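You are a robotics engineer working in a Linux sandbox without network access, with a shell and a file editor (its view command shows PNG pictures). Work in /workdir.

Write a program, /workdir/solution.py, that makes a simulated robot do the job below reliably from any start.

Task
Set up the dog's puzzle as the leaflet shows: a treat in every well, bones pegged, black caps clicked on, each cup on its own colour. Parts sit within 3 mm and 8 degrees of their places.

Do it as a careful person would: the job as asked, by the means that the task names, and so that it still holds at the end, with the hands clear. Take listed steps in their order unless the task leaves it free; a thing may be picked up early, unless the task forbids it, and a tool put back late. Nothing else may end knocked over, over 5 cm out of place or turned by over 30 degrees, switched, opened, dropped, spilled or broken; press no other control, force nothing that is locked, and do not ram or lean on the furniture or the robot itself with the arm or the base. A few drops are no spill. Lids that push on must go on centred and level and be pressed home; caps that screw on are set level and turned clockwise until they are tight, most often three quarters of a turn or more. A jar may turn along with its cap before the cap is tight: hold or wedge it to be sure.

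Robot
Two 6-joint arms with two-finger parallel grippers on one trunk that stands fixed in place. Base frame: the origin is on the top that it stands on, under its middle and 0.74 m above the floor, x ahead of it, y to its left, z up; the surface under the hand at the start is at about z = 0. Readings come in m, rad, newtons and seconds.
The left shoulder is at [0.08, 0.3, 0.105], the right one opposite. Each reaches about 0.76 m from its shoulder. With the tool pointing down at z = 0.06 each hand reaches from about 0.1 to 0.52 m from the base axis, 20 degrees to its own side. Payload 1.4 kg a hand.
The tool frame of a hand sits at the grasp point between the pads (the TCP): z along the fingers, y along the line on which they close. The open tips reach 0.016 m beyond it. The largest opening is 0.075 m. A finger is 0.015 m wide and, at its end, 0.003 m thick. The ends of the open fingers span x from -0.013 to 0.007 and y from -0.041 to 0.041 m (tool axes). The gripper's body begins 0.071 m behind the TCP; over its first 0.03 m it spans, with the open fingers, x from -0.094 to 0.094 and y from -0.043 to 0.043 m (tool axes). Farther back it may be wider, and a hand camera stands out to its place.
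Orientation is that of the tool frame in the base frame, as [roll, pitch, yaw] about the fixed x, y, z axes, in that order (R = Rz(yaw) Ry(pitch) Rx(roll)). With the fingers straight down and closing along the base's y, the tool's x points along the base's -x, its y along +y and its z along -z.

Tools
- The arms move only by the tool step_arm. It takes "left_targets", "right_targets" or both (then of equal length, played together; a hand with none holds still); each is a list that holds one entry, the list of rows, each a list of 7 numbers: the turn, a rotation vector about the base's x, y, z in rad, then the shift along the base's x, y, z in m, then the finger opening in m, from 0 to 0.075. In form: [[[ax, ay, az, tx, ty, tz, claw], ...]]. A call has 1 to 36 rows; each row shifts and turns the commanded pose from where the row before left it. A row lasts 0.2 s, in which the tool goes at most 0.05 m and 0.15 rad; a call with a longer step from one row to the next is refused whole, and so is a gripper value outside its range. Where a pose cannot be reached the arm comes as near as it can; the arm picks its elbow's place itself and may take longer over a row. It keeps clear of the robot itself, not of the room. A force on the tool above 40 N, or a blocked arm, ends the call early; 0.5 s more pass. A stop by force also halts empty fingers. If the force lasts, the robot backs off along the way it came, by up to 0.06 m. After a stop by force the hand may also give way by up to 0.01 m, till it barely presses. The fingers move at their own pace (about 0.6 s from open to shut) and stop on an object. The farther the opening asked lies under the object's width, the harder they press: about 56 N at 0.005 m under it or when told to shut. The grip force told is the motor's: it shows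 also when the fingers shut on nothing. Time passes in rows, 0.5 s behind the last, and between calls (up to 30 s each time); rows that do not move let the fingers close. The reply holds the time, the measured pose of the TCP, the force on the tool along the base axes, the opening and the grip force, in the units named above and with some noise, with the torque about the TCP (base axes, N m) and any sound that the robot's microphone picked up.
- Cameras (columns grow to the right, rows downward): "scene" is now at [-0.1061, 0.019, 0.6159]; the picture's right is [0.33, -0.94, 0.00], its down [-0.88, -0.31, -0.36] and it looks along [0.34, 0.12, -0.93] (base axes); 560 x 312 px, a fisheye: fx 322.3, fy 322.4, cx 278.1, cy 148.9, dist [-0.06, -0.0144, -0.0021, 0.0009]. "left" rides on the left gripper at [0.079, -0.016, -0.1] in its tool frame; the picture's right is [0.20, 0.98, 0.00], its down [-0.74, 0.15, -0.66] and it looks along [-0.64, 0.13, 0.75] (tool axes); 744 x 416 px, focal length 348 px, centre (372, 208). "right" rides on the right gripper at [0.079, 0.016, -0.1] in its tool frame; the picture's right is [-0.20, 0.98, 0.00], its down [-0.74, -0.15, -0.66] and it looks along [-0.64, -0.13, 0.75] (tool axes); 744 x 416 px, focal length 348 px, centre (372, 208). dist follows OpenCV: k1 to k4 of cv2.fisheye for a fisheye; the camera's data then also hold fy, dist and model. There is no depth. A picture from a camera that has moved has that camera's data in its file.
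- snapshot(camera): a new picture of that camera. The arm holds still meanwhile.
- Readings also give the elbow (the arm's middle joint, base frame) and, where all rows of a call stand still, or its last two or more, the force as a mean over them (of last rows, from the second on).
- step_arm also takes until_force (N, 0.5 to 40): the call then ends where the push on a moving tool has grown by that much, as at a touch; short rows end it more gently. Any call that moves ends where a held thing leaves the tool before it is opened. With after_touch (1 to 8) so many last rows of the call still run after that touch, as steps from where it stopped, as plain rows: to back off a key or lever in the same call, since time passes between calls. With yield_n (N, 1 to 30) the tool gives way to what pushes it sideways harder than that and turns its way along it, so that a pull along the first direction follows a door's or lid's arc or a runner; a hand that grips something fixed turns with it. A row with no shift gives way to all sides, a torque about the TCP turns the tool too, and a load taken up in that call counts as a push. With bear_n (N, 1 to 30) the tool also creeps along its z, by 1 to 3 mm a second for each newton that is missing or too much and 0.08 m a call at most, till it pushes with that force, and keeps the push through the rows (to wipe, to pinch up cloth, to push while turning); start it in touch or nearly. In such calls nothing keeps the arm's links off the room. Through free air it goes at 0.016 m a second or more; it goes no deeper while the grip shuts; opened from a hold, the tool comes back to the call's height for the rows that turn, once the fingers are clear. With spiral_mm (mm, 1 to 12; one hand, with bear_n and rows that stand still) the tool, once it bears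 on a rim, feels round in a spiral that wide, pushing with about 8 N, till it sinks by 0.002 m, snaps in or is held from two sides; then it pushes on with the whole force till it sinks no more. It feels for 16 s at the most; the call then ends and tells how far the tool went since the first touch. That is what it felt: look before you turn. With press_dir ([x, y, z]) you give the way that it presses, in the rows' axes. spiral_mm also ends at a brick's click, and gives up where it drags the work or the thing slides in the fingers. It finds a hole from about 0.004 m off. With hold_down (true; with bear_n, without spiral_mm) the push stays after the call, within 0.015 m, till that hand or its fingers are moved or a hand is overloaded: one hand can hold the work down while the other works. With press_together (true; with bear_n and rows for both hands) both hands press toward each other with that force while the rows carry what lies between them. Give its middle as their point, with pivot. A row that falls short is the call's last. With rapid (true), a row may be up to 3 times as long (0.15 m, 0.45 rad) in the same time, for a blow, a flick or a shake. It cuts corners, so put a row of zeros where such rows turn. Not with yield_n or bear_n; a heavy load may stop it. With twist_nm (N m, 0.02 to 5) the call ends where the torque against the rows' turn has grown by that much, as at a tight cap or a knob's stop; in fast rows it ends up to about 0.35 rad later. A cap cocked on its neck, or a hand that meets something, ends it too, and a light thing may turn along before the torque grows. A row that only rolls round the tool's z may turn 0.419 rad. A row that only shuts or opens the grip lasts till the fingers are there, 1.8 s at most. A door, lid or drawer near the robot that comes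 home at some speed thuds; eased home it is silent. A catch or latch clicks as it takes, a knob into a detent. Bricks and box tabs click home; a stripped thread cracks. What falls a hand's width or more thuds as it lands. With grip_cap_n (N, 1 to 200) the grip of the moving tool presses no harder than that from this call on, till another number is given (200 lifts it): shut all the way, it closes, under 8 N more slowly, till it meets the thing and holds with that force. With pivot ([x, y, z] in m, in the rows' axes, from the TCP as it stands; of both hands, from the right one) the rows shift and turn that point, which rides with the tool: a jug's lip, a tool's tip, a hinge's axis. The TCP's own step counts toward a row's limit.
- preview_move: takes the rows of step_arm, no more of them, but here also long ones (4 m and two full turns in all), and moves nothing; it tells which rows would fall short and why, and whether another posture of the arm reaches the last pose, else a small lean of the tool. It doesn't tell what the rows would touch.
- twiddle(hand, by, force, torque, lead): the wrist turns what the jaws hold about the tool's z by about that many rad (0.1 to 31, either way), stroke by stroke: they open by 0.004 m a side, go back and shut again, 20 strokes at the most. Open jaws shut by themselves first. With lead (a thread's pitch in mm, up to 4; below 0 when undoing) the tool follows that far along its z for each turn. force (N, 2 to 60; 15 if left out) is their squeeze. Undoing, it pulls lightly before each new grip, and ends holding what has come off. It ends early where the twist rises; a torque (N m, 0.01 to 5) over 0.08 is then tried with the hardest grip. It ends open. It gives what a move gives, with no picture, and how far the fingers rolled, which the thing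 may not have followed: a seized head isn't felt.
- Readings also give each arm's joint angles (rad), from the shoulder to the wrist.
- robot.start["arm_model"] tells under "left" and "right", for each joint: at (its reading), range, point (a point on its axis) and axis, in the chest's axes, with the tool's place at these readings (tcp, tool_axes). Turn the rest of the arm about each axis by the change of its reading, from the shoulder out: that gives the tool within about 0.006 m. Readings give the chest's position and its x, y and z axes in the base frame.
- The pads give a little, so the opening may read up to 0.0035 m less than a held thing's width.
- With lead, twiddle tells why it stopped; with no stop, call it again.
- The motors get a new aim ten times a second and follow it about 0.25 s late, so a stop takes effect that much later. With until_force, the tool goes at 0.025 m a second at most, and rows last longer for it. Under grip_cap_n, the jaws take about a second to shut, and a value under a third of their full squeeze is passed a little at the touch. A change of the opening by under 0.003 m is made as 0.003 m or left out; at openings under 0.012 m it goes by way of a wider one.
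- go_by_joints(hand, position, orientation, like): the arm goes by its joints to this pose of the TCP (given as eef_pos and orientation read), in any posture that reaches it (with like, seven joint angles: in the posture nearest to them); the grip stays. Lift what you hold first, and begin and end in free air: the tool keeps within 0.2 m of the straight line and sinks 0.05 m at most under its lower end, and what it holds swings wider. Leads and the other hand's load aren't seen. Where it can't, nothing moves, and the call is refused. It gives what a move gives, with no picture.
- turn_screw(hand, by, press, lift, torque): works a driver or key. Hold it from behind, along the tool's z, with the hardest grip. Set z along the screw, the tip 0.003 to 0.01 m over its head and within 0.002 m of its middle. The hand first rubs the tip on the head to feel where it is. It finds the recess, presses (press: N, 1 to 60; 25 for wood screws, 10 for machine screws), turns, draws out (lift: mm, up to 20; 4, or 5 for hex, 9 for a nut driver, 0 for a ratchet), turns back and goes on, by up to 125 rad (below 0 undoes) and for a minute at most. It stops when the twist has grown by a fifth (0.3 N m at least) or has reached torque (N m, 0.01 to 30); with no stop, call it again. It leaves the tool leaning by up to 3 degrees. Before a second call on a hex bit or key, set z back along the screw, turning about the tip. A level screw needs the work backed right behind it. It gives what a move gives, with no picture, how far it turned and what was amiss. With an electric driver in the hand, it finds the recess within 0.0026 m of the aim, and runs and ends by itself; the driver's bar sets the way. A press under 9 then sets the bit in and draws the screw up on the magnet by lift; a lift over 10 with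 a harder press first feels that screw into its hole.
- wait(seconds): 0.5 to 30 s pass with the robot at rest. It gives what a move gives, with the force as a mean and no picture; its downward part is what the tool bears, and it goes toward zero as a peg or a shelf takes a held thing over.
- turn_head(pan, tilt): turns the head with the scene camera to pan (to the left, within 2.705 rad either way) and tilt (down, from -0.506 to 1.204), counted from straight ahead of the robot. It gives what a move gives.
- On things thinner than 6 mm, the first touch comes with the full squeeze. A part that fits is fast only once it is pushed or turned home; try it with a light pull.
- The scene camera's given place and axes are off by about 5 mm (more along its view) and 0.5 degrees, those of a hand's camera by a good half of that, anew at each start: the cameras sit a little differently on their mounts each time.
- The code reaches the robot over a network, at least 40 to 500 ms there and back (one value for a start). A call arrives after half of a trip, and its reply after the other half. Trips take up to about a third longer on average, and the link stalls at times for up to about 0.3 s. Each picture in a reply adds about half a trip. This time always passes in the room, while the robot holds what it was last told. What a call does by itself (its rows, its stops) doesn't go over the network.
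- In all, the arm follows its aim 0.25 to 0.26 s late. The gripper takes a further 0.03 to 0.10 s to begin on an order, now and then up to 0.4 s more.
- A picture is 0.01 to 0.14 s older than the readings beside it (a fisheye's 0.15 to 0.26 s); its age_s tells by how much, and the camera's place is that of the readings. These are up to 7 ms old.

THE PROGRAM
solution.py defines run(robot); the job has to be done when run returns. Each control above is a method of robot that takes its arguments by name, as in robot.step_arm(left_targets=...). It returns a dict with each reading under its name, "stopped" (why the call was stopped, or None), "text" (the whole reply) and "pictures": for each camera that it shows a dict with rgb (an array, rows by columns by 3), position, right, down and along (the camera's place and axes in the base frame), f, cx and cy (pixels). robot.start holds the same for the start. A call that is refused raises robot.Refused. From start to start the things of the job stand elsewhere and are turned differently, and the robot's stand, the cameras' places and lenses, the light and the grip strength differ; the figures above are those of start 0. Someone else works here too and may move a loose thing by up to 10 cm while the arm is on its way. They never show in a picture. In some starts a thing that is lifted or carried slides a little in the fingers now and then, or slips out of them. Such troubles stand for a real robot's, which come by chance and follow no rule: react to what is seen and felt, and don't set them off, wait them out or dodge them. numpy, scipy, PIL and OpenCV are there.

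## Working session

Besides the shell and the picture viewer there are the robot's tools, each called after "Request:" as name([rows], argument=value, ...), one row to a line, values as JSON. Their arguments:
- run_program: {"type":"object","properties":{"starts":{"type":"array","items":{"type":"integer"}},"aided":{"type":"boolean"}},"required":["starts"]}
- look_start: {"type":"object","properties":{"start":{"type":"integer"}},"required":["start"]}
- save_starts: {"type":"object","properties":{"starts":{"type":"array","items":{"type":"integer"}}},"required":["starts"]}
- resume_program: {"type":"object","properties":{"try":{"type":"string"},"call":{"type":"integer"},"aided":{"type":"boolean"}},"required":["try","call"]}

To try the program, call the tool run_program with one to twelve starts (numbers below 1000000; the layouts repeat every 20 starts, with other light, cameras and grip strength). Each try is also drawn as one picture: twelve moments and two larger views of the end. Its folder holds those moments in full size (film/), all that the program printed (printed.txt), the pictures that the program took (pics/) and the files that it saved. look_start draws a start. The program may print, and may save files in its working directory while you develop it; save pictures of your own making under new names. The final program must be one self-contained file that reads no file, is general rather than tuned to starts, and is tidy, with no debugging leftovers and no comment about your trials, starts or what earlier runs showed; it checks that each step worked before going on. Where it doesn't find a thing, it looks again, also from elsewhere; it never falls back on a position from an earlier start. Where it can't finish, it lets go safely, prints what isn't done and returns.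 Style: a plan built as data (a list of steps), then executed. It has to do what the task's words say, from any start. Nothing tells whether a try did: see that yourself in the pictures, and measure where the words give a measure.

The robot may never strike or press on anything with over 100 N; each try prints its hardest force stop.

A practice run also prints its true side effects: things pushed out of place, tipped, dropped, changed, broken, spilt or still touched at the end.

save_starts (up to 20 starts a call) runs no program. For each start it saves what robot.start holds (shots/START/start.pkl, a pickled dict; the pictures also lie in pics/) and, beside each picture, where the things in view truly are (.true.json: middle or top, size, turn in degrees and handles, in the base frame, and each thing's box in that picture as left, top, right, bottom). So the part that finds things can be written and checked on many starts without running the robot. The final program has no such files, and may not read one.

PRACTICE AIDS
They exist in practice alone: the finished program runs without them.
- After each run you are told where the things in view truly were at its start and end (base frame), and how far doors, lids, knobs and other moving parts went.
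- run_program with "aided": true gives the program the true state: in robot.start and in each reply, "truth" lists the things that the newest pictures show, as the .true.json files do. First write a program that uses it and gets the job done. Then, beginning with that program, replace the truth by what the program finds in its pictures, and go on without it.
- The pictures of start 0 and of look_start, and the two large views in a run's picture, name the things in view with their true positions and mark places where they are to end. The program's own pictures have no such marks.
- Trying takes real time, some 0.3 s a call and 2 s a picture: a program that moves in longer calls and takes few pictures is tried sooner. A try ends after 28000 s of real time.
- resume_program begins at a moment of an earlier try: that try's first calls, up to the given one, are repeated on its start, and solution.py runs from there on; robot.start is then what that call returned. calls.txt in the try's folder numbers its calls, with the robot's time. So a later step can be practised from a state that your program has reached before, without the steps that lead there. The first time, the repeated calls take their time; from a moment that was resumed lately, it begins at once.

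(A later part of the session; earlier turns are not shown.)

```bash
cd /workdir && ls -la . src && cat build.sh && wc -l src/* && cat src/a_geometry.py src/b_vision.py
```

```text
.:
total 392200
drwxr-xr-x  9 agent agent      4096 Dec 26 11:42 .
drwxr-xr-x 22 root  root       4096 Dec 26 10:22 ..
-rw-r--r--  1 agent agent 133794824 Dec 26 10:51 V.pkl
-rw-r--r--  1 agent agent 133797606 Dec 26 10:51 V2.pkl
-rw-r--r--  1 agent agent 133797606 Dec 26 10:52 V3.pkl
-rw-r--r--  1 agent agent      3537 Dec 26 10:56 X.pkl
drwxr-xr-x  2 agent agent      4096 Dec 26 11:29 __pycache__
-rw-r--r--  1 agent agent      6236 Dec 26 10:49 bfit.py
-rwxr-xr-x  1 agent agent        63 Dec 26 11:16 build.sh
-rw-r--r--  1 agent agent      1458 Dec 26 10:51 bund.py
-rw-r--r--  1 agent agent      1394 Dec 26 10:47 cam.py
-rw-r--r--  1 agent agent     53620 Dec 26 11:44 core.py
-rw-r--r--  1 agent agent       578 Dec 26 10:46 crop.py
-rw-r--r--  1 agent agent      4183 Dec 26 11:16 dims.py
-rw-r--r--  1 agent agent       395 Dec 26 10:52 err.py
-rw-r--r--  1 agent agent      1515 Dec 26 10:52 err2.py
-rw-r--r--  1 agent agent      3451 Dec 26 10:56 ffit.py
-rw-r--r--  1 agent agent      1069 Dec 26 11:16 harness.py
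-rw-r--r--  1 agent agent      1828 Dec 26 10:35 k0.py
-rw-r--r--  1 agent agent       753 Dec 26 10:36 k1.py
-rw-r--r--  1 agent agent      1953 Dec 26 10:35 kin.py
-rw-r--r--  1 agent agent       355 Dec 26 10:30 mont.py
drwxr-xr-x  2 agent agent      4096 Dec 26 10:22 pics
drwxr-xr-x 17 agent agent      4096 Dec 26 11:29 runs
drwxr-xr-x 22 agent agent      4096 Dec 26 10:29 shots
-rw-r--r--  1 agent agent       699 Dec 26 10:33 show.py
-rw-r--r--  1 agent agent      4232 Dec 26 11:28 solution.py
drwxr-xr-x  2 agent agent      4096 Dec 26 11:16 src
drwxr-xr-x  3 agent agent      4096 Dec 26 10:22 start0
-rw-r--r--  1 agent agent      1845 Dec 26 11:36 surv.py
-rw-r--r--  1 agent agent      2344 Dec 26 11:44 surv2.py
-rw-r--r--  1 agent agent       911 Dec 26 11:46 t.py
-rw-r--r--  1 agent agent       686 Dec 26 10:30 tab.py
drwxr-xr-x  2 agent agent      4096 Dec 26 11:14 v
-rw-r--r--  1 agent agent      4153 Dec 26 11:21 x_close.py
-rw-r--r--  1 agent agent       486 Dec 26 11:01 x_survey.py

src:
total 72
drwxr-xr-x 2 agent agent  4096 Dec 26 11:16 .
drwxr-xr-x 9 agent agent  4096 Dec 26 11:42 ..
-rw-r--r-- 1 agent agent  5433 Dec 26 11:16 a_geometry.py
-rw-r--r-- 1 agent agent 15171 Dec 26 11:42 b_vision.py
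-rw-r--r-- 1 agent agent  7017 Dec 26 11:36 bb_shapes.py
-rw-r--r-- 1 agent agent  9178 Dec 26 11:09 c_arm.py
-rw-r--r-- 1 agent agent 13310 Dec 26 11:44 d_survey.py
-rw-r--r-- 1 agent agent  3511 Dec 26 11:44 e_room.py
#!/bin/bash
cd /workdir; cat $(LC_ALL=C ls src/*.py) > core.py
  177 src/a_geometry.py
  308 src/b_vision.py
  132 src/bb_shapes.py
  190 src/c_arm.py
  252 src/d_survey.py
   72 src/e_room.py
 1131 total
"""Sets up the dog's puzzle in the leaflet's order: treats, bones, caps, pegs, cups.

The head camera tells roughly where things are. The hand cameras then fit each thing's outline,
and every look at the board also calibrates that arm. Lengths are in m, angles in rad, and a
pose is a pair (position, rotation matrix) in the base frame.
"""
from copy import copy
from dataclasses import dataclass, field
from itertools import permutations, product

import cv2
import numpy as np
from scipy.ndimage import binary_erosion
from scipy.spatial.transform import Rotation

# ---------------------------------------------------------------------------------- geometry

X, Y, Z = np.eye(3)
ORIGIN = np.zeros(3), np.eye(3)


def turn(vector):
    return Rotation.from_rotvec(vector).as_matrix()


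def turn_of(matrix):
    return Rotation.from_matrix(matrix).as_rotvec()


def about_x(a):
    c, s = np.cos(a), np.sin(a)
    return np.array([[1, 0, 0], [0, c, -s], [0, s, c]])


def about_y(a):
    c, s = np.cos(a), np.sin(a)
    return np.array([[c, 0, s], [0, 1, 0], [-s, 0, c]])


def about_z(a):
    c, s = np.cos(a), np.sin(a)
    return np.array([[c, -s, 0], [s, c, 0], [0, 0, 1]])


def norm(v):
    return np.linalg.norm(v, axis=-1)


def unit(v):
    return v / (norm(v)[..., None] + 1e-12)


def wrap(a):
    return (a + np.pi) % (2 * np.pi) - np.pi


def heading(v):
    return np.arctan2(v[1], v[0])


def level(a):
    """Level unit vectors with the headings a."""
    return np.stack([np.cos(a), np.sin(a), np.zeros_like(a)], -1)


def angle_between(a, b):
    return np.arccos(np.clip(unit(a) @ unit(b), -1, 1))


def swing(a, b):
    """The least rotation that takes direction a to direction b."""
    axis = np.cross(a, b)
    return turn((unit(axis) if norm(axis) > 1e-9 else X) * angle_between(a, b))


def chain(a, b):
    return a[0] + a[1] @ b[0], a[1] @ b[1]


def inverse(a):
    return -a[1].T @ a[0], a[1].T


def carry(pose, points):
    return np.asarray(points) @ pose[1].T + pose[0]


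def shifted(pose, by):
    return pose[0] + by, pose[1]


def nudged(pose, step):
    return pose[0] + step[:3], turn(step[3:]) @ pose[1]


def difference(a, b):
    return np.concatenate([a[0] - b[0], turn_of(a[1] @ b[1].T)])


def tool_axes(yaw, lean=0.0):
    """Fingers down, the camera facing along yaw; a lean points the fingers the way it faces."""
    return about_z(yaw) @ about_y(np.pi - lean)


# -------------------------------------------------------------------------------- kinematics

SIDE = {"left": 1.0, "right": -1.0}
UPPER_ARM, FOREARM, ELBOW_BEND, WRIST = 0.264, np.hypot(0.245, 0.06), np.arctan2(0.06, 0.245), 0.074
WRIST_TO_TCP = np.array([0.044, 0.0, 0.1663])
JOINT_LOW = np.array([-2.583, -1.536, ELBOW_BEND + 0.15, -1.536, 0.035, -2.059])
JOINT_HIGH = np.array([3.019, 2.059, 3.054, 1.536, 3.107, 2.059])
FULL_GAP = 0.075
TIP = 0.0165


def arm_base(hand):
    return np.array([0.06, 0.3 * SIDE[hand], 0.105])


def links(hand, q):
    """The tool's pose, and a point on and the direction of each joint's axis."""
    s = SIDE[hand]
    base = arm_base(hand)
    r1 = about_z(-s * q[0])
    shoulder = base + 0.02 * r1[:, 0]
    elbow = shoulder + UPPER_ARM * (r1 @ about_y(q[1]))[:, 2]
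    r3 = r1 @ about_y(q[1] + q[2] - np.pi / 2)
    wrist = elbow + r3 @ [0.245, 0.0, 0.06]
    r4 = r3 @ about_y(q[3])
    palm = wrist + WRIST * r4[:, 0]
    axes = r4 @ about_z(s * (q[4] - np.pi / 2)) @ about_x(-s * q[5]) @ about_y(np.pi / 2)
    points = np.array([base, shoulder, elbow, wrist, palm, palm])
    directions = np.array([-s * Z, r1[:, 1], r1[:, 1], r1[:, 1], s * r4[:, 2], -s * axes[:, 2]])
    return (palm + axes @ WRIST_TO_TCP, axes), points, directions


def forward(hand, q):
    return links(hand, q)[0]


def solve_joints(hand, pose):
    """The joint angles for a tool pose, elbow up; None where the arm is too short."""
    s = SIDE[hand]
    palm = pose[0] - pose[1] @ WRIST_TO_TCP - arm_base(hand)
    bearing = heading(palm)
    axes = about_z(-bearing) @ pose[1]
    pitch, side = np.arctan2(-axes[2, 2], axes[0, 2]), np.arcsin(np.clip(axes[1, 2], -1, 1))
    out = np.hypot(palm[0], palm[1]) - 0.02 - WRIST * np.cos(pitch)
    up = palm[2] + WRIST * np.sin(pitch)
    cosine = (out**2 + up**2 - UPPER_ARM**2 - FOREARM**2) / (2 * UPPER_ARM * FOREARM)
    if abs(cosine) >= 1:
        return None
    fold = np.arccos(cosine)
    q2 = np.arctan2(out, up) - np.arctan2(FOREARM * np.sin(fold), UPPER_ARM + FOREARM * cosine)
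    q3 = fold + ELBOW_BEND
    roll = (about_y(pitch) @ about_z(side)).T @ axes[:, 1]
    return np.array([-s * bearing, q2, q3, pitch - q2 - q3 + np.pi / 2, np.pi / 2 + s * side,
                     -s * np.arctan2(roll[2], roll[1])])


def jacobian(hand, q, point=np.zeros(3)):
    """Shift of a point of the tool and turn of the tool, per joint."""
    pose, points, directions = links(hand, q)
    return np.vstack([np.cross(directions, carry(pose, point) - points).T, directions.T])


def gravity_torques(hand, q):
    pose, points, directions = links(hand, q)
    masses = [((points[1] + points[2]) / 2, 1.2, 2), ((points[2] + points[3]) / 2, 1.0, 3),
              (points[4], 0.7, 4), (points[4] + pose[1] @ [0.01, 0.0, 0.07], 0.6, 6)]
    torques = np.zeros(6)
    for centre, kg, n in masses:
        lever = centre - points[:n]
        torques[:n] += 9.81 * kg * (lever[:, 0] * directions[:n, 1] - lever[:, 1] * directions[:n, 0])
    return torques


# ------------------------------------------------------------------------ pictures and colours

# name: (middle hue, hue half-width, saturation range, brightness range)
COLOURS = {
    "blue": (211, 18, (0.22, 1.1), (0.10, 1.1)),
    "green": (128, 28, (0.28, 1.1), (0.08, 1.1)),
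    "red": (1, 15, (0.33, 1.1), (0.12, 1.1)),
    "yellow": (50, 9, (0.36, 1.1), (0.12, 1.1)),
    "purple": (272, 26, (0.22, 1.1), (0.10, 1.1)),
    "orange": (24, 9, (0.62, 1.1), (0.15, 1.1)),
    "tan": (38, 9, (0.30, 0.90), (0.12, 1.1)),
    "marrow": (6, 18, (0.30, 1.1), (0.08, 0.70)),
    "white": (0, 999, (-1, 0.22), (0.42, 1.1)),
    "black": (0, 999, (-1, 0.30), (-1, 0.36)),
    "grey": (0, 999, (-1, 0.28), (-1, 0.52)),
    "dark": (0, 999, (-1, 1.1), (-1, 0.42)),
    "warm": (32, 18, (0.2, 1.1), (0.12, 1.1)),
    "wood": (30, 11, (0.16, 0.72), (0.12, 1.1)),
    "mat": (0, 999, (-1, 0.25), (0.14, 0.62)),
    "any": (0, 999, (-1, 1.1), (-1, 1.1)),
}
COLOUR_INDEX = {name: i for i, name in enumerate(COLOURS)}
COLOUR_TABLE = np.array([[h, w, *s, *v] for h, w, s, v in COLOURS.values()], np.float32)


def to_hsv(rgb):
    return cv2.cvtColor(np.float32(rgb).reshape(1, -1, 3) / 255, cv2.COLOR_RGB2HSV).reshape(rgb.shape)


def likeness(hsv, colour):
    """How well colours match a named colour (or an array of colour numbers), from 0 to 1."""
    row = COLOUR_TABLE[COLOUR_INDEX[colour] if isinstance(colour, str) else colour]
    hue, width, s_low, s_high, v_low, v_high = np.moveaxis(row, -1, 0)
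    h, s, v = np.moveaxis(hsv, -1, 0)
    inside = np.minimum.reduce([(width - np.abs((h - hue + 180) % 360 - 180)) / 6, (s - s_low) / 0.1,
                                (s_high - s) / 0.1, (v - v_low) / 0.1, (v_high - v) / 0.1])
    return np.clip(inside + 0.5, 0, 1)


def sample(image, pixels):
    flat = np.float32(pixels).reshape(-1, pixels.shape[-2], 2)
    values = cv2.remap(image, flat, None, cv2.INTER_LINEAR, borderMode=cv2.BORDER_REPLICATE)
    return values.reshape(pixels.shape[:-1] + image.shape[2:])


class View:
    """A picture, the pose of its camera, and a mask of the pixels that the robot hides."""

    def __init__(self, picture, pose=None):
        self.rgb = cv2.GaussianBlur(np.float32(picture["rgb"]), (0, 0), 0.6)
        self.hsv = to_hsv(self.rgb)
        axes = np.array([picture["right"], picture["down"], picture["along"]]).T
        self.pose = pose or (np.array(picture["position"]), turn(turn_of(axes)))
        self.focal = np.array([picture["f"], picture.get("fy", picture["f"])])
        self.centre = np.array([picture["cx"], picture["cy"]]) - 0.5
        self.fisheye = [*picture["dist"][::-1], 1.0] if "dist" in picture else None
        self.hidden = np.zeros(self.rgb.shape[:2], np.uint8)

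    def project(self, points):
        local = (np.asarray(points) - self.pose[0]) @ self.pose[1]
        if self.fisheye is None:
            scale = 1 / np.maximum(local[..., 2], 0.005)
        else:
            radius = norm(local[..., :2]) + 1e-9
            angle = np.minimum(np.arctan2(radius, local[..., 2]), 1.5)
            scale = angle * np.polyval(self.fisheye, angle**2) / radius
        return local[..., :2] * scale[..., None] * self.focal + self.centre

    def on_plane(self, pixels, height):
        """Where the rays through pixels meet a level plane."""
        flat = (np.asarray(pixels, float) - self.centre) / self.focal
        if self.fisheye is not None:
            angle = radius = norm(flat) + 1e-9
            for _ in range(8):
                angle = radius / np.polyval(self.fisheye, angle**2)
            flat = flat * (np.tan(angle) / radius)[..., None]
        rays = np.concatenate([flat, np.ones_like(flat[..., :1])], -1) @ self.pose[1].T
        return self.pose[0] + rays * (height - self.pose[0][2]) / np.minimum(rays[..., 2:], -0.05)

    def hide(self, points, margin=0):
        """Masks the hull of the points."""
        hull = cv2.convexHull(np.int32(np.clip(self.project(points), -5000, 5000).round()))
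        cv2.fillConvexPoly(self.hidden, hull, 1)
        if margin:
            cv2.polylines(self.hidden, [hull], True, 1, 2 * margin)

    def shows(self, pixels, border=4):
        size = np.array(self.hidden.shape[::-1])
        column, row = np.moveaxis(np.clip(pixels.round(), 0, size - 1).astype(int), -1, 0)
        return ((pixels >= border) & (pixels < size - border)).all(-1) & (self.hidden[row, column] == 0)


# ------------------------------------------------------------------------------ outline fitting

def edge(points, tangents, outward, inner, outer="any"):
    """Outline samples: point, tangent, outward direction, and the colours inside and outside."""
    columns = np.broadcast_arrays(points, tangents, outward)
    colours = np.tile([COLOUR_INDEX[inner], COLOUR_INDEX[outer]], (len(points), 1))
    return np.hstack([*columns, colours])


def line(a, b, outward, count, inner, outer="any"):
    a, b = np.array(a, float), np.array(b, float)
    points = a + np.outer((np.arange(count) + 0.5) / count, b - a)
    return edge(points, unit(b - a), np.array(outward, float), inner, outer)


def circle(centre, radius, count, inner, outer="any"):
    outward = level((np.arange(count) + 0.5) * 2 * np.pi / count)
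    return edge(np.array(centre) + radius * outward, np.cross(Z, outward), outward, inner, outer)


def behind_column(points, eye, foot, radius, height):
    """Which points an upright cylinder hides from the eye."""
    rays = eye - points
    offset = points[:, :2] - foot[:2]
    a, b = (rays[:, :2] ** 2).sum(1) + 1e-12, (rays[:, :2] * offset).sum(1)
    root = b**2 - a * ((offset**2).sum(1) - radius**2)
    half = np.sqrt(np.maximum(root, 0))
    enter, leave = np.maximum((-b - half) / a, 0), (-b + half) / a
    return ((root > 0) & (leave > 0) & (points[:, 2] + enter * rays[:, 2] < foot[2] + height)
            & (points[:, 2] + leave * rays[:, 2] > foot[2]))


def cast(view, outline, pose):
    """The samples of an outline that a view shows: points, pixels, outward normals, colours."""
    samples = outline(carry(inverse(pose), view.pose[0]))
    points = carry(pose, samples[:, :3])
    pixels = view.project(points)
    along, out = (view.project(points + 1e-4 * samples[:, i:i + 3] @ pose[1].T) - pixels for i in (3, 6))
    normals = unit(along[:, ::-1] * [1, -1])
    normals *= np.where((normals * out).sum(1) < 0, -1, 1)[:, None]
    seen = view.shows(pixels)
    return points[seen], pixels[seen], normals[seen], samples[seen, 9:].astype(int)


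def edge_strength(before, after, inside, outside, colours):
    """Colour step between two sides of an edge, and how well the sides have the right colours."""
    inner, outer = colours[:, :1], colours[:, 1:]
    beyond = np.where(outer == COLOUR_INDEX["any"], 1 - 0.6 * likeness(outside, inner), likeness(outside, outer))
    return norm(after - before), likeness(inside, inner) * beyond


def find_edges(view, pixels, normals, colours, reach):
    """How far along its normal each sample's edge lies, and how clear it is (0 to 1)."""
    offsets = np.arange(-reach - 3.5, reach + 3.6, 0.5)
    rgb = sample(view.rgb, pixels[:, None] + normals[:, None] * offsets[:, None])
    hsv = to_hsv(rgb)
    step, match = edge_strength(rgb[:, 3:-7], rgb[:, 7:-3], hsv[:, :-10], hsv[:, 10:], colours)
    offsets = offsets[5:-5]
    peak = np.zeros(step.shape, bool)
    peak[:, 1:-1] = (step[:, 1:-1] >= step[:, :-2]) & (step[:, 1:-1] > step[:, 2:])
    clear = peak * match * step**2 / (step**2 + 14.0**2)
    best = np.clip((clear * step**0.3 * np.exp(-0.5 * (offsets / reach) ** 2)).argmax(1), 2, len(offsets) - 3)
    rows = np.arange(len(best))
    a, b, c = (step[rows, best + i] for i in (-2, 0, 2))
    fine = np.clip((a - c) / (2 * np.minimum(a - 2 * b + c, -1e-6)), -1, 1)
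    return offsets[best] + fine, clear[rows, best]


@dataclass
class Fit:
    pose: tuple
    score: float = 0.0
    count: int = 0
    information: np.ndarray = None


def spread(*sigmas):
    """The information matrix of independent errors."""
    return np.diag(1 / np.array(sigmas, float) ** 2)


def fit_outline(views, outline, pose, information, reaches, prior=None):
    """Moves a pose till the outline lies on the edges in the views, held loosely to a prior."""
    prior = prior or pose
    fit = Fit(pose)
    for reach in reaches:
        rows, offsets, clear = [], [], []
        for view in views:
            points, pixels, normals, colours = cast(view, outline, pose)
            if len(points):
                offset, clarity = find_edges(view, pixels, normals, colours, reach)
                slope = np.stack([((view.project(points + 1e-5 * a) - pixels) * normals).sum(1) / 1e-5
                                  for a in (X, Y, Z)], 1)
                rows.append(np.hstack([slope, np.cross(points - pose[0], slope)]))
                offsets.append(offset)
                clear.append(clarity)
        if sum(map(len, rows)) < 10:
            return Fit(pose)
        rows, offsets, clear = np.vstack(rows), np.concatenate(offsets), np.concatenate(clear)
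        step = np.zeros(6)
        for width in (reach / 2, reach / 3, reach / 4):
            weights = clear / (1 + ((offsets - rows @ step) / width) ** 2) / max(1.0, reach / 3) ** 2
            seen = (rows.T * weights) @ rows
            step = np.linalg.solve(seen + information,
                                   (rows.T * weights) @ offsets - information @ difference(pose, prior))
        pose = nudged(pose, step)
        agree = clear * np.exp(-0.5 * ((offsets - rows @ step) / 0.8) ** 2)
        fit = Fit(pose, agree.mean(), len(agree), seen)
    return fit


def camera_seen(view, fit, truth):
    """The camera's true pose and its covariance, from the fit of a thing whose pose is known."""
    camera = chain(truth, chain(inverse(fit.pose), view.pose))
    lever = np.eye(6)
    lever[:3, 3:] = np.cross(np.eye(3), camera[0] - truth[0]).T
    return camera, lever @ np.linalg.inv(fit.information + np.eye(6)) @ lever.T


def search_shifts(view, outline, pose, span, stride=2.0):
    """Scores the outline at shifts within span pixels; gives the shifts and their scores."""
    _, pixels, normals, colours = cast(view, outline, pose)
    steps = np.arange(-span, span + 0.1, stride)
    shifts = np.stack(np.meshgrid(steps, steps), -1).reshape(-1, 2)
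    if len(pixels) < 10:
        return shifts, np.zeros(len(shifts))
    thin = slice(None, None, 1 + len(pixels) // 160)
    depth = np.clip(norm(pixels.std(0)) / 5, 1.3, 2.5)
    pixels, normals, colours = pixels[thin, None] + shifts, normals[thin, None], colours[thin]
    before, after = (sample(view.rgb, pixels + side * normals) for side in (-depth, depth))
    step, match = edge_strength(before, after, to_hsv(before), to_hsv(after), colours)
    seen = view.shows(pixels)
    return shifts, (seen * match * step**2 / (step**2 + 25.0**2)).sum(0) / (0.7 * seen.sum(0) + 0.3 * len(seen))


# ------------------------------------------------------------------------- the board and the hand

MAT_TOP, BOARD_TOP = 0.009, 0.039
BOARD_HALF = np.array([0.09, 0.14])
RINGS = [np.array([-0.052, y, 0.0]) for y in (0.102, 0.034, -0.034, -0.102)]
POSTS = [np.array([0.052, y, 0.0]) for y in (0.068, -0.068)]
BONE_WELLS = [post + Y * side for post in POSTS for side in (0.036, -0.036)]
PEG_HOLES = [post - X * 0.032 for post in POSTS]
RING_RADIUS, COLLAR_RADIUS, COLLAR_BORE, COLLAR_HEIGHT = 0.026, 0.0175, 0.01315, 0.0074
WELL_RADIUS, HOLE_RADIUS, CHAMFER = 0.01258, 0.00435, 0.00125
POST_RADIUS, POST_HEIGHT = 0.0051, 0.036
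CUP_COLOURS = ("purple", "yellow", "red", "green")


def board_outline(ring_colours, columns=()):
    """The board's edges, but for those behind the columns (foot, radius, height) standing on it."""
    def outline(eye):
        parts = []
        for ring, colour in zip(RINGS, ring_colours):
            rim = circle(ring + Z * 0.0001, RING_RADIUS, 48, colour, "blue")
            parts.append(rim[~behind_column(rim[:, :3], eye, ring, COLLAR_RADIUS + 0.001, COLLAR_HEIGHT + 0.001)])
        for centre, radius, count in [(c, WELL_RADIUS, 32) for c in BONE_WELLS] + [(c, HOLE_RADIUS, 16) for c in PEG_HOLES]:
            rim = circle(centre, radius, count, "dark", "blue")
            rays = eye - rim[:, :3]
            near = (rays * rim[:, 6:9]).sum(1) > rays[:, 2]
            rim[:, :3] += CHAMFER * np.where(near[:, None], rim[:, 6:9], -Z)
            parts.append(rim)
        for post in POSTS:
            for side in (-1, 1):
                out = level(heading(eye - post) + side * np.arccos(min(POST_RADIUS / norm((eye - post)[:2]), 1)))
                foot = post + POST_RADIUS * out
                parts.append(line(foot + Z * 0.002, foot + Z * (POST_HEIGHT - 0.003), out, 14, "white"))
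        corners = [np.append(BOARD_HALF * signs, 0) for signs in ((1, 1), (-1, 1), (-1, -1), (1, -1))]
        for a, b in zip(corners, corners[1:] + corners[:1]):
            parts.append(line(a, b, np.cross(b - a, Z), 40, "blue"))
        samples = np.vstack(parts)
        for column in columns:
            samples = samples[~behind_column(samples[:, :3], eye, *column)]
        return samples
    return outline


# Corners of a finger in the tool frame; y counts outward from its pad.
PAD_TIP_NEAR, PAD_TIP_FAR = np.array([0.0052, 0.0005, TIP]), np.array([-0.0079, 0.0005, TIP])
PAD_ROOT_NEAR, PAD_ROOT_FAR = np.array([0.0052, 0.0005, -0.0395]), np.array([-0.0478, 0.0005, -0.0395])
BACK_TIP, BACK_KINK = np.array([0.0052, 0.0033, TIP]), np.array([0.0067, 0.0073, -0.0129])
BACK_ROOT, BACK_HEEL = np.array([0.0067, 0.0225, -0.0495]), np.array([0.0067, 0.026, -0.07])
CAMERA_MOUNT = {"left": (np.array([0.079, -0.016, -0.1]), turn([-0.5996, -0.488, 1.3036])),
                "right": (np.array([0.079, 0.016, -0.1]), turn([-0.5147, -0.6322, 1.6899]))}


def on_finger(points, side, gap):
    return (np.array(points) + Y * gap / 2) * [1, side, 1]


def finger_outline(gap):
    def outline(eye):
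        parts = []
        for side in (1, -1):
            edges = [(BACK_TIP, BACK_KINK, Y, 12), (BACK_KINK, BACK_ROOT, Y, 20), (PAD_TIP_NEAR, BACK_TIP, Z, 3)]
            if side * eye[1] < gap / 2 - 0.002:
                edges += [(PAD_TIP_FAR, PAD_ROOT_FAR, -X, 24), (PAD_TIP_FAR, PAD_TIP_NEAR, Z, 6)]
            else:
                edges += [(PAD_TIP_NEAR, PAD_ROOT_NEAR, -Y, 24)]
            for a, b, outward, count in edges:
                trim = unit(b - a) * 0.001 + (b - a) * 0.05
                a, b = on_finger([a + trim, b - trim - (b - a) * 0.08 * (count > 12)], side, gap)
                parts.append(line(a, b, outward * [1, side, 1], count, "grey"))
        return np.vstack(parts)
    return outline


def hide_fingers(view, pose, gap):
    far_kink = BACK_KINK * [0, 1, 1] - X * 0.025
    end = [PAD_TIP_NEAR, PAD_TIP_FAR, BACK_TIP, BACK_KINK, far_kink, PAD_ROOT_NEAR, PAD_ROOT_FAR]
    root = [BACK_KINK, far_kink, BACK_ROOT, BACK_HEEL, PAD_ROOT_FAR, PAD_ROOT_NEAR - Z * 0.04]
    for side, piece in product((1, -1), (end, root)):
        view.hide(carry(pose, on_finger(piece, side, gap)), margin=2)
    view.hide(carry(pose, list(product((0.007, -0.06), (-0.06, 0.06), (-0.06, -0.09)))), margin=2)
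```

```bash
cd /workdir && cat src/bb_shapes.py src/c_arm.py
```

```text
# ----------------------------------------------------------------------------------- the parts

class Shape:
    """A solid made of lofts (stacks of closed rings), with round marks on its faces."""
    VOXEL = 0.0005
    STRIDES = np.array([0.0015, 0.003, 0.005, 0.008, 0.012, 0.017, 0.023, 0.03])

    def __init__(self, colour, lofts, marks=(), spacing=0.002):
        self.colour = colour
        self.corners = np.vstack([loft.reshape(-1, 3) for loft in lofts])
        self.low, self.high = self.corners.min(0), self.corners.max(0)
        edges = [part for loft in lofts for part in self.loft_edges(loft, spacing)]
        for centre, radius, inner in marks:
            facing = np.tile(Z * np.sign(centre[2] - self.low[2] - 0.001), (24, 1))
            edges.append(np.hstack([circle(centre, radius, 24, inner, colour), facing, -facing]))
        self.edges = np.vstack(edges)
        self.crease = np.abs((self.edges[:, 11:14] * self.edges[:, 14:]).sum(1)) < 0.3
        self.solid = np.zeros(self.voxel(self.high)[::-1] + 2, np.uint8)
        for loft, layer in product(lofts, range(len(self.solid))):
            z, heights = self.low[2] + (layer - 1) * self.VOXEL, loft[:, 0, 2]
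            if heights[0] <= z <= heights[-1]:
                ring = np.array([np.interp(z, heights, v) for v in loft.reshape(len(loft), -1).T]).reshape(-1, 3)
                cv2.fillPoly(self.solid[layer], [np.int32(self.voxel(ring)[:, :2])], 1)
        self.solid = binary_erosion(self.solid, iterations=2)

    def voxel(self, points):
        return np.round((points - self.low) / self.VOXEL).astype(int) + 1

    def loft_edges(self, loft, spacing):
        ahead = np.roll(loft, -1, 1)
        sides = unit(np.cross(ahead[:-1] - loft[:-1], loft[1:] - loft[:-1]))
        faces = np.concatenate([[0 * loft[0] - Z], sides, [0 * loft[0] + Z]])
        for starts, ends, a, b in ((loft, ahead, faces[:-1], faces[1:]), (loft[:-1], loft[1:], np.roll(sides, 1, 1), sides)):
            starts, ends, a, b = (v.reshape(-1, 3) for v in (starts, ends, a, b))
            counts = np.maximum(np.round(norm(ends - starts) / spacing), 1).astype(int)
            i = np.repeat(np.arange(len(counts)), counts)
            parts = np.concatenate([(np.arange(n) + 0.5) / n for n in counts])[:, None]
            samples = edge(starts[i] + (ends - starts)[i] * parts, unit(ends - starts)[i], unit(a + b)[i], self.colour)
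            yield np.hstack([samples, a[i], b[i]])

    def __call__(self, eye):
        """The outline as seen from an eye: silhouettes, sharp creases and marks."""
        rays = eye - self.edges[:, :3]
        a, b = (rays * self.edges[:, 11:14]).sum(1) > 0, (rays * self.edges[:, 14:]).sum(1) > 0
        chosen = (a != b) | (a & self.crease)
        samples = self.edges[chosen, :11]
        samples[(a & b)[chosen], 10] = COLOUR_INDEX[self.colour]
        cells = self.voxel(samples[:, None, :3] + unit(rays[chosen])[:, None] * self.STRIDES[:, None])
        x, y, z = np.moveaxis(np.clip(cells, 0, np.array(self.solid.shape[::-1]) - 1), -1, 0)
        return samples[~self.solid[z, y, x].any(1)]


def turned(*profile, facets=40):
    """The loft of a round solid from its (radius, height) profile in mm."""
    return np.array([r * level(np.arange(facets) * 2 * np.pi / facets) + Z * z for r, z in profile]) / 1000


def bone_plate(half_width=15.35, lobe=(10.0, 48.7, 12.0), tab=(42.4, 10.6), thickness=7.0):
    across, along, radius = lobe
    arc = np.linspace(-np.arccos((half_width - across) / radius), np.arccos(-across / radius), 22)
    quarter = [across, along, 0] + radius * level(arc)
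    half = np.vstack([quarter, quarter[-2::-1] * [-1, 1, 1], [[-half_width, tab[1], 0], [-tab[0], tab[1], 0]]])
    ring = np.vstack([half, half[::-1] * [1, -1, 1]])
    return np.array([ring - Z * 12, ring + Z * (thickness - 12)]) / 1000


@dataclass(eq=False)
class Kind:
    """A kind of part. Its frame sits in the middle of its height, with z up its axis."""
    name: str
    shape: Shape
    width: float            # across the place where it is gripped
    floor: float            # how far down its axis the fingertips go, gripping from above
    waist: float            # where on its axis it is gripped from the side
    squeeze: float          # N
    bulk: list              # drums that hold it (centre, radius, half height), the gripped one first
    round: bool = True
    reversible: bool = False

    @property
    def half(self):
        return self.shape.high[2]


TAB_HOLE = np.array([-0.032, 0.0, -0.005])
TREAT = Kind("treat", Shape("tan", [turned((9.2, -9), (10.9, -7.3), (10.9, 7.3), (9.2, 9))],
                            [(Z * z, 0.0059, "marrow") for z in (-0.009, 0.009)]),
             0.022, -0.003, 0.0, 6.0, [(Z * 0, 0.011, 0.009)], reversible=True)
BONE = Kind("bone", Shape("white", [bone_plate(), turned((11.9, -5), (11.9, 12))],
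                          [(Z * 0.012, 0.0053, "dark"), (TAB_HOLE, 0.0044, "dark")]),
            0.024, -0.002, 0.004, 25.0,
            [(Z * 0.0035, 0.012, 0.0085), (TAB_HOLE - Z * 0.0035, 0.014, 0.0035)]
            + [(Y * y - Z * 0.0085, 0.023 if abs(y) > 0.04 else 0.018, 0.0035) for y in (-0.047, -0.02, 0, 0.02, 0.047)],
            round=False)
CAP = Kind("cap", Shape("black", [turned((11.2, -9), (12, -8.2), (12, 7.5), (10.5, 9))], [(Z * -0.009, 0.0052, "black")]),
           0.024, -0.005, 0.0, 40.0, [(Z * 0, 0.012, 0.009)])
PEG = Kind("peg", Shape("orange", [turned((2.9, -19), (3.7, -18), (3.7, -3.2), (7.9, -3.19), (8.9, -2.2), (8.9, 15.5),
                                          (7.9, 18), (5.4, 19))]),
           0.018, 0.003, 0.008, 25.0, [(Z * 0.008, 0.009, 0.011), (Z * -0.011, 0.004, 0.008)])
CUPS = {colour: Kind(f"{colour} cup", Shape(colour, [turned((22, -21), (21.5, -9.3), (18, -2.5), (17.2, 19.5), (16, 21), facets=56)]),
                     0.036, 0.003, 0.009, 12.0, [(Z * 0.009, 0.018, 0.012), (Z * -0.012, 0.022, 0.009)])
        for colour in CUP_COLOURS}
KIT = {TREAT: 8, BONE: 2, CAP: 2, PEG: 2, **{cup: 1 for cup in CUPS.values()}}


@dataclass(eq=False)
class Part:
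    kind: Kind
    pose: tuple
    score: float = 0.0

    @property
    def tilt(self):
        return angle_between(self.pose[1][:, 2], Z)

    def columns(self, first=0):
        """Upright columns (x, y, radius, top) that hold the part."""
        up, flat = abs(np.cos(self.tilt)), np.sin(self.tilt)
        return [[*centre[:2], min(radius + half * flat, np.hypot(radius, half)), centre[2] + half * up + radius * flat]
                for middle, radius, half in self.kind.bulk[first:] for centre in [carry(self.pose, middle)]]


def resting(kind, place, axes):
    """The pose of a part that has these axes and whose lowest point is at the place's height."""
    return place - Z * (kind.shape.corners @ axes[2]).min(), axes


def lying(kind, yaw):
    """The axes of a part on its side, with its top toward yaw."""
    return about_z(yaw) @ about_y(np.pi / 2 - {PEG: 0.33}.get(kind, 0.0) + 0.11 * (kind in CUPS.values()))


# ----------------------------------------------------------------------------------- the arms

class Trouble(Exception):
    """A step went wrong in a way that another look and another try may mend."""


class Calibration:
    """Where an arm's tool truly is, from its readings.

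    The unknowns are the joints' zero errors, their sag under gravity, their slack, the hand
    camera's mount, and how far the board lies from where it is taken to be.
    """
    ZERO, SAG, SLACK, MOUNT, STAND = slice(0, 6), slice(6, 12), slice(12, 18), slice(18, 24), slice(24, 27)
    USUAL = np.concatenate([np.zeros(6), [0, 0.0012, 0.003, 0.008, 0.012, 0],
                            [0.004, 0.0012, 0.0008, 0.0007, 0.0022, 0.0007], np.zeros(9)])
    PRIOR = spread(*[0.03] * 6, 1e-5, 0.001, 0.003, 0.008, 0.015, 0.005, *[0.0007] * 6,
                   *[0.003] * 3, *[0.005] * 3, 0.008, 0.008, 0.0008)
    SCATTER = np.diag([0.0004] * 3 + [0.0015] * 3) ** 2

    def __init__(self, hand):
        self.hand = hand
        self.values = self.USUAL.copy()
        self.information = self.PRIOR
        self.sightings = []
        self.mount_seen = []

    @property
    def mount(self):
        return nudged(CAMERA_MOUNT[self.hand], self.values[self.MOUNT])

    def joint_errors(self, q, slack):
        v = self.values
        return v[self.ZERO] + v[self.SAG] * gravity_torques(self.hand, q) + v[self.SLACK] * slack

    def tool(self, q, slack):
        return shifted(forward(self.hand, q + self.joint_errors(q, slack)), self.values[self.STAND])

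    def joints(self, pose, slack=0.0):
        """The readings at which the tool truly has this pose."""
        q = solve_joints(self.hand, shifted(pose, -self.values[self.STAND]))
        return None if q is None else q - self.joint_errors(q, slack)

    def slopes(self, q, slack):
        """How the camera's pose changes with each unknown."""
        by_joint = jacobian(self.hand, q, self.mount[0])
        return np.hstack([by_joint, by_joint * gravity_torques(self.hand, q), by_joint * slack,
                          np.kron(np.eye(2), self.tool(q, slack)[1]), np.eye(6, 3)])

    def update(self):
        for _ in range(3):
            lhs, rhs = self.PRIOR.copy(), self.PRIOR @ (self.USUAL - self.values)
            for mount, doubt in self.mount_seen:
                weight = np.linalg.inv(doubt)
                lhs[self.MOUNT, self.MOUNT] += weight
                rhs[self.MOUNT] += weight @ difference(mount, self.mount)
            for q, slack, camera, doubt in self.sightings:
                miss = difference(camera, chain(self.tool(q, slack), self.mount))
                rows, weight = self.slopes(q, slack), np.linalg.inv(doubt + self.SCATTER)
                weight /= (1 + miss @ weight @ miss / 40) ** (len(self.sightings) > 5)
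                lhs += rows.T @ weight @ rows
                rhs += rows.T @ weight @ miss
            self.values = self.values + np.linalg.solve(lhs, rhs)
            self.information = lhs


class Arm:
    """Moves one arm to true poses. Friction leaves each joint behind its aim, so the aim leads."""
    LIMIT_MARGIN = 0.04

    def __init__(self, robot, hand):
        self.robot, self.hand = robot, hand
        self.calibration = Calibration(hand)
        self.lead = np.array([[-0.009, -0.017, -0.019, -0.010, -0.010, -0.011],
                              [0.009, 0.013, 0.010, 0.010, 0.010, 0.011]])
        self.slack = np.zeros(6)
        self.opening = FULL_GAP
        self.q = None
        self.read(robot.start)
        self.aim = self.q.copy()

    def read(self, reply):
        axes = Rotation.from_euler("xyz", reply[f"{self.hand}_orientation"]).as_matrix()
        q = solve_joints(self.hand, (np.array(reply[f"{self.hand}_eef_pos"]), axes))
        self.q = np.delete(reply[f"{self.hand}_joint angles"], 2) if q is None else q
        self.gap = reply[f"{self.hand}_finger_gap"]
        self.force = np.array(reply[f"{self.hand}_force"])
        self.reply = reply

    @property
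    def pose(self):
        return self.calibration.tool(self.q, self.slack)

    def joints(self, pose, spare=0.0):
        """The readings for a true pose, or None where it is out of reach."""
        q = self.calibration.joints(pose)
        margin = self.LIMIT_MARGIN + spare
        return q if q is not None and (q > JOINT_LOW + margin).all() and (q < JOINT_HIGH - margin).all() else None

    def take_up_slack(self, change):
        self.slack = np.clip(self.slack - change / Calibration.USUAL[Calibration.SLACK], -1, 1)

    def send(self, aims, rest=2, **options):
        """Plays joint aims, one a row, and then rests for some rows."""
        poses = [forward(self.hand, q) for q in [self.aim, *aims]]
        rows = []
        for a, b in zip(poses, poses[1:]):
            step = difference(b, a)
            pieces = int(np.ceil(max(norm(step[:3]) / 0.048, norm(step[3:]) / 0.145, 1e-9)))
            rows += [[*step[3:] / pieces, *step[:3] / pieces, self.opening]] * pieces
        rows += [[0.0] * 6 + [self.opening]] * rest
        for first in range(0, len(rows), 36):
            call = [[float(v) for v in row] for row in rows[first:first + 36]]
            self.read(self.robot.step_arm(**{f"{self.hand}_targets": [call]}, **options))
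            if self.reply["stopped"] or "out of reach" in self.reply["text"]:
                self.aim = self.q.copy()
                raise Trouble(f"the {self.hand} arm stopped: {self.reply['stopped'] or 'out of reach'}")
        self.aim = np.array(aims[-1]) if len(aims) else self.aim

    def follow(self, path, rest=2):
        """Goes through joint readings, one a row."""
        start, aim, at, aims = self.q, self.aim, self.q, []
        sense, travel = np.zeros(6), np.zeros(6)
        for q in path:
            moves = np.abs(q - at) > 0.0008
            new_sense = np.where(moves, np.sign(q - at), sense)
            travel = np.where(new_sense == sense, travel, 0) + moves * np.abs(q - at)
            sense = new_sense
            lead = np.where(sense > 0, self.lead[1], self.lead[0])
            if not aims:
                aims.append(np.where(moves, at + 0.8 * lead, aim))
            aim = np.where(moves, q + lead, aim)
            self.take_up_slack(moves * (q - at))
            at = np.where(moves, q, at)
            aims.append(aim)
        self.send(aims, rest)
        went = (travel > 0.0008) & ((np.abs(self.q - start) > 0.002) | (travel > 0.02))
        for j in np.flatnonzero(went):
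            side = int(sense[j] > 0)
            lead = np.clip((self.aim[j] - self.q[j]) * sense[j], 0.0, 0.028) * sense[j]
            self.lead[side, j] += 0.6 * (lead - self.lead[side, j])

    def sweep(self, stops, rest=2):
        """Goes by its joints through the stops, easing in and out."""
        stops = np.array([self.q, *stops])
        lengths = [max(norm(difference(forward(self.hand, a), forward(self.hand, b))[:3]) / 0.035,
                       np.abs(a - b).max() / 0.11, 1e-3) for a, b in zip(stops, stops[1:])]
        marks = np.concatenate([[0], np.cumsum(lengths)])
        count = int(np.ceil(marks[-1])) + 2
        pace = np.minimum(np.minimum(np.arange(count) + 0.7, np.arange(count)[::-1] + 0.4), 2)
        at = np.cumsum(pace) / pace.sum() * marks[-1]
        self.follow(np.stack([np.interp(at, marks, stops[:, j]) for j in range(6)], 1), rest)

    def slide(self, pose, pace=0.008, rest=2):
        """Goes in a straight line to a true pose, at pace metres a row."""
        start = self.pose
        step = difference(pose, start)
        count = int(np.ceil(max(norm(step[:3]) / pace, norm(step[3:]) / 0.08, 1e-9)))
        path, at, slack = [], self.q, self.slack
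        for part in np.arange(1, count + 1) / count:
            between = nudged(start, step * part)
            q = self.calibration.joints(between, slack)
            if q is None or (q < JOINT_LOW + 0.02).any() or (q > JOINT_HIGH - 0.02).any():
                raise Trouble(f"a pose is out of the {self.hand} arm's reach")
            new_slack = np.where(np.abs(q - at) > 0.0008, -np.sign(q - at), slack)
            at = q - self.calibration.values[Calibration.SLACK] * (new_slack - slack)
            slack = new_slack
            path.append(at)
        self.follow(path, rest)

    def set_fingers(self, opening, rest=2, **options):
        self.opening = float(np.clip(opening, 0, FULL_GAP))
        self.send([], rest, **options)

    def look(self):
        picture = self.robot.snapshot(camera=self.hand)["pictures"][self.hand]
        view = View(picture, chain(self.pose, self.calibration.mount))
        hide_fingers(view, self.pose, self.gap)
        return view

    def fit_mount(self, view):
        """Learns the camera's mount from where the empty fingers show in a view."""
        own = copy(view)
        own.pose, own.hidden = self.calibration.mount, np.zeros_like(view.hidden)
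        fit = fit_outline([own], finger_outline(self.gap), ORIGIN, spread(*[0.004] * 3, *[0.005] * 3), (12, 8, 5, 3, 2))
        if fit.score > 0.35:
            self.calibration.mount_seen.append(camera_seen(own, fit, ORIGIN))
            self.calibration.update()
        return fit
```

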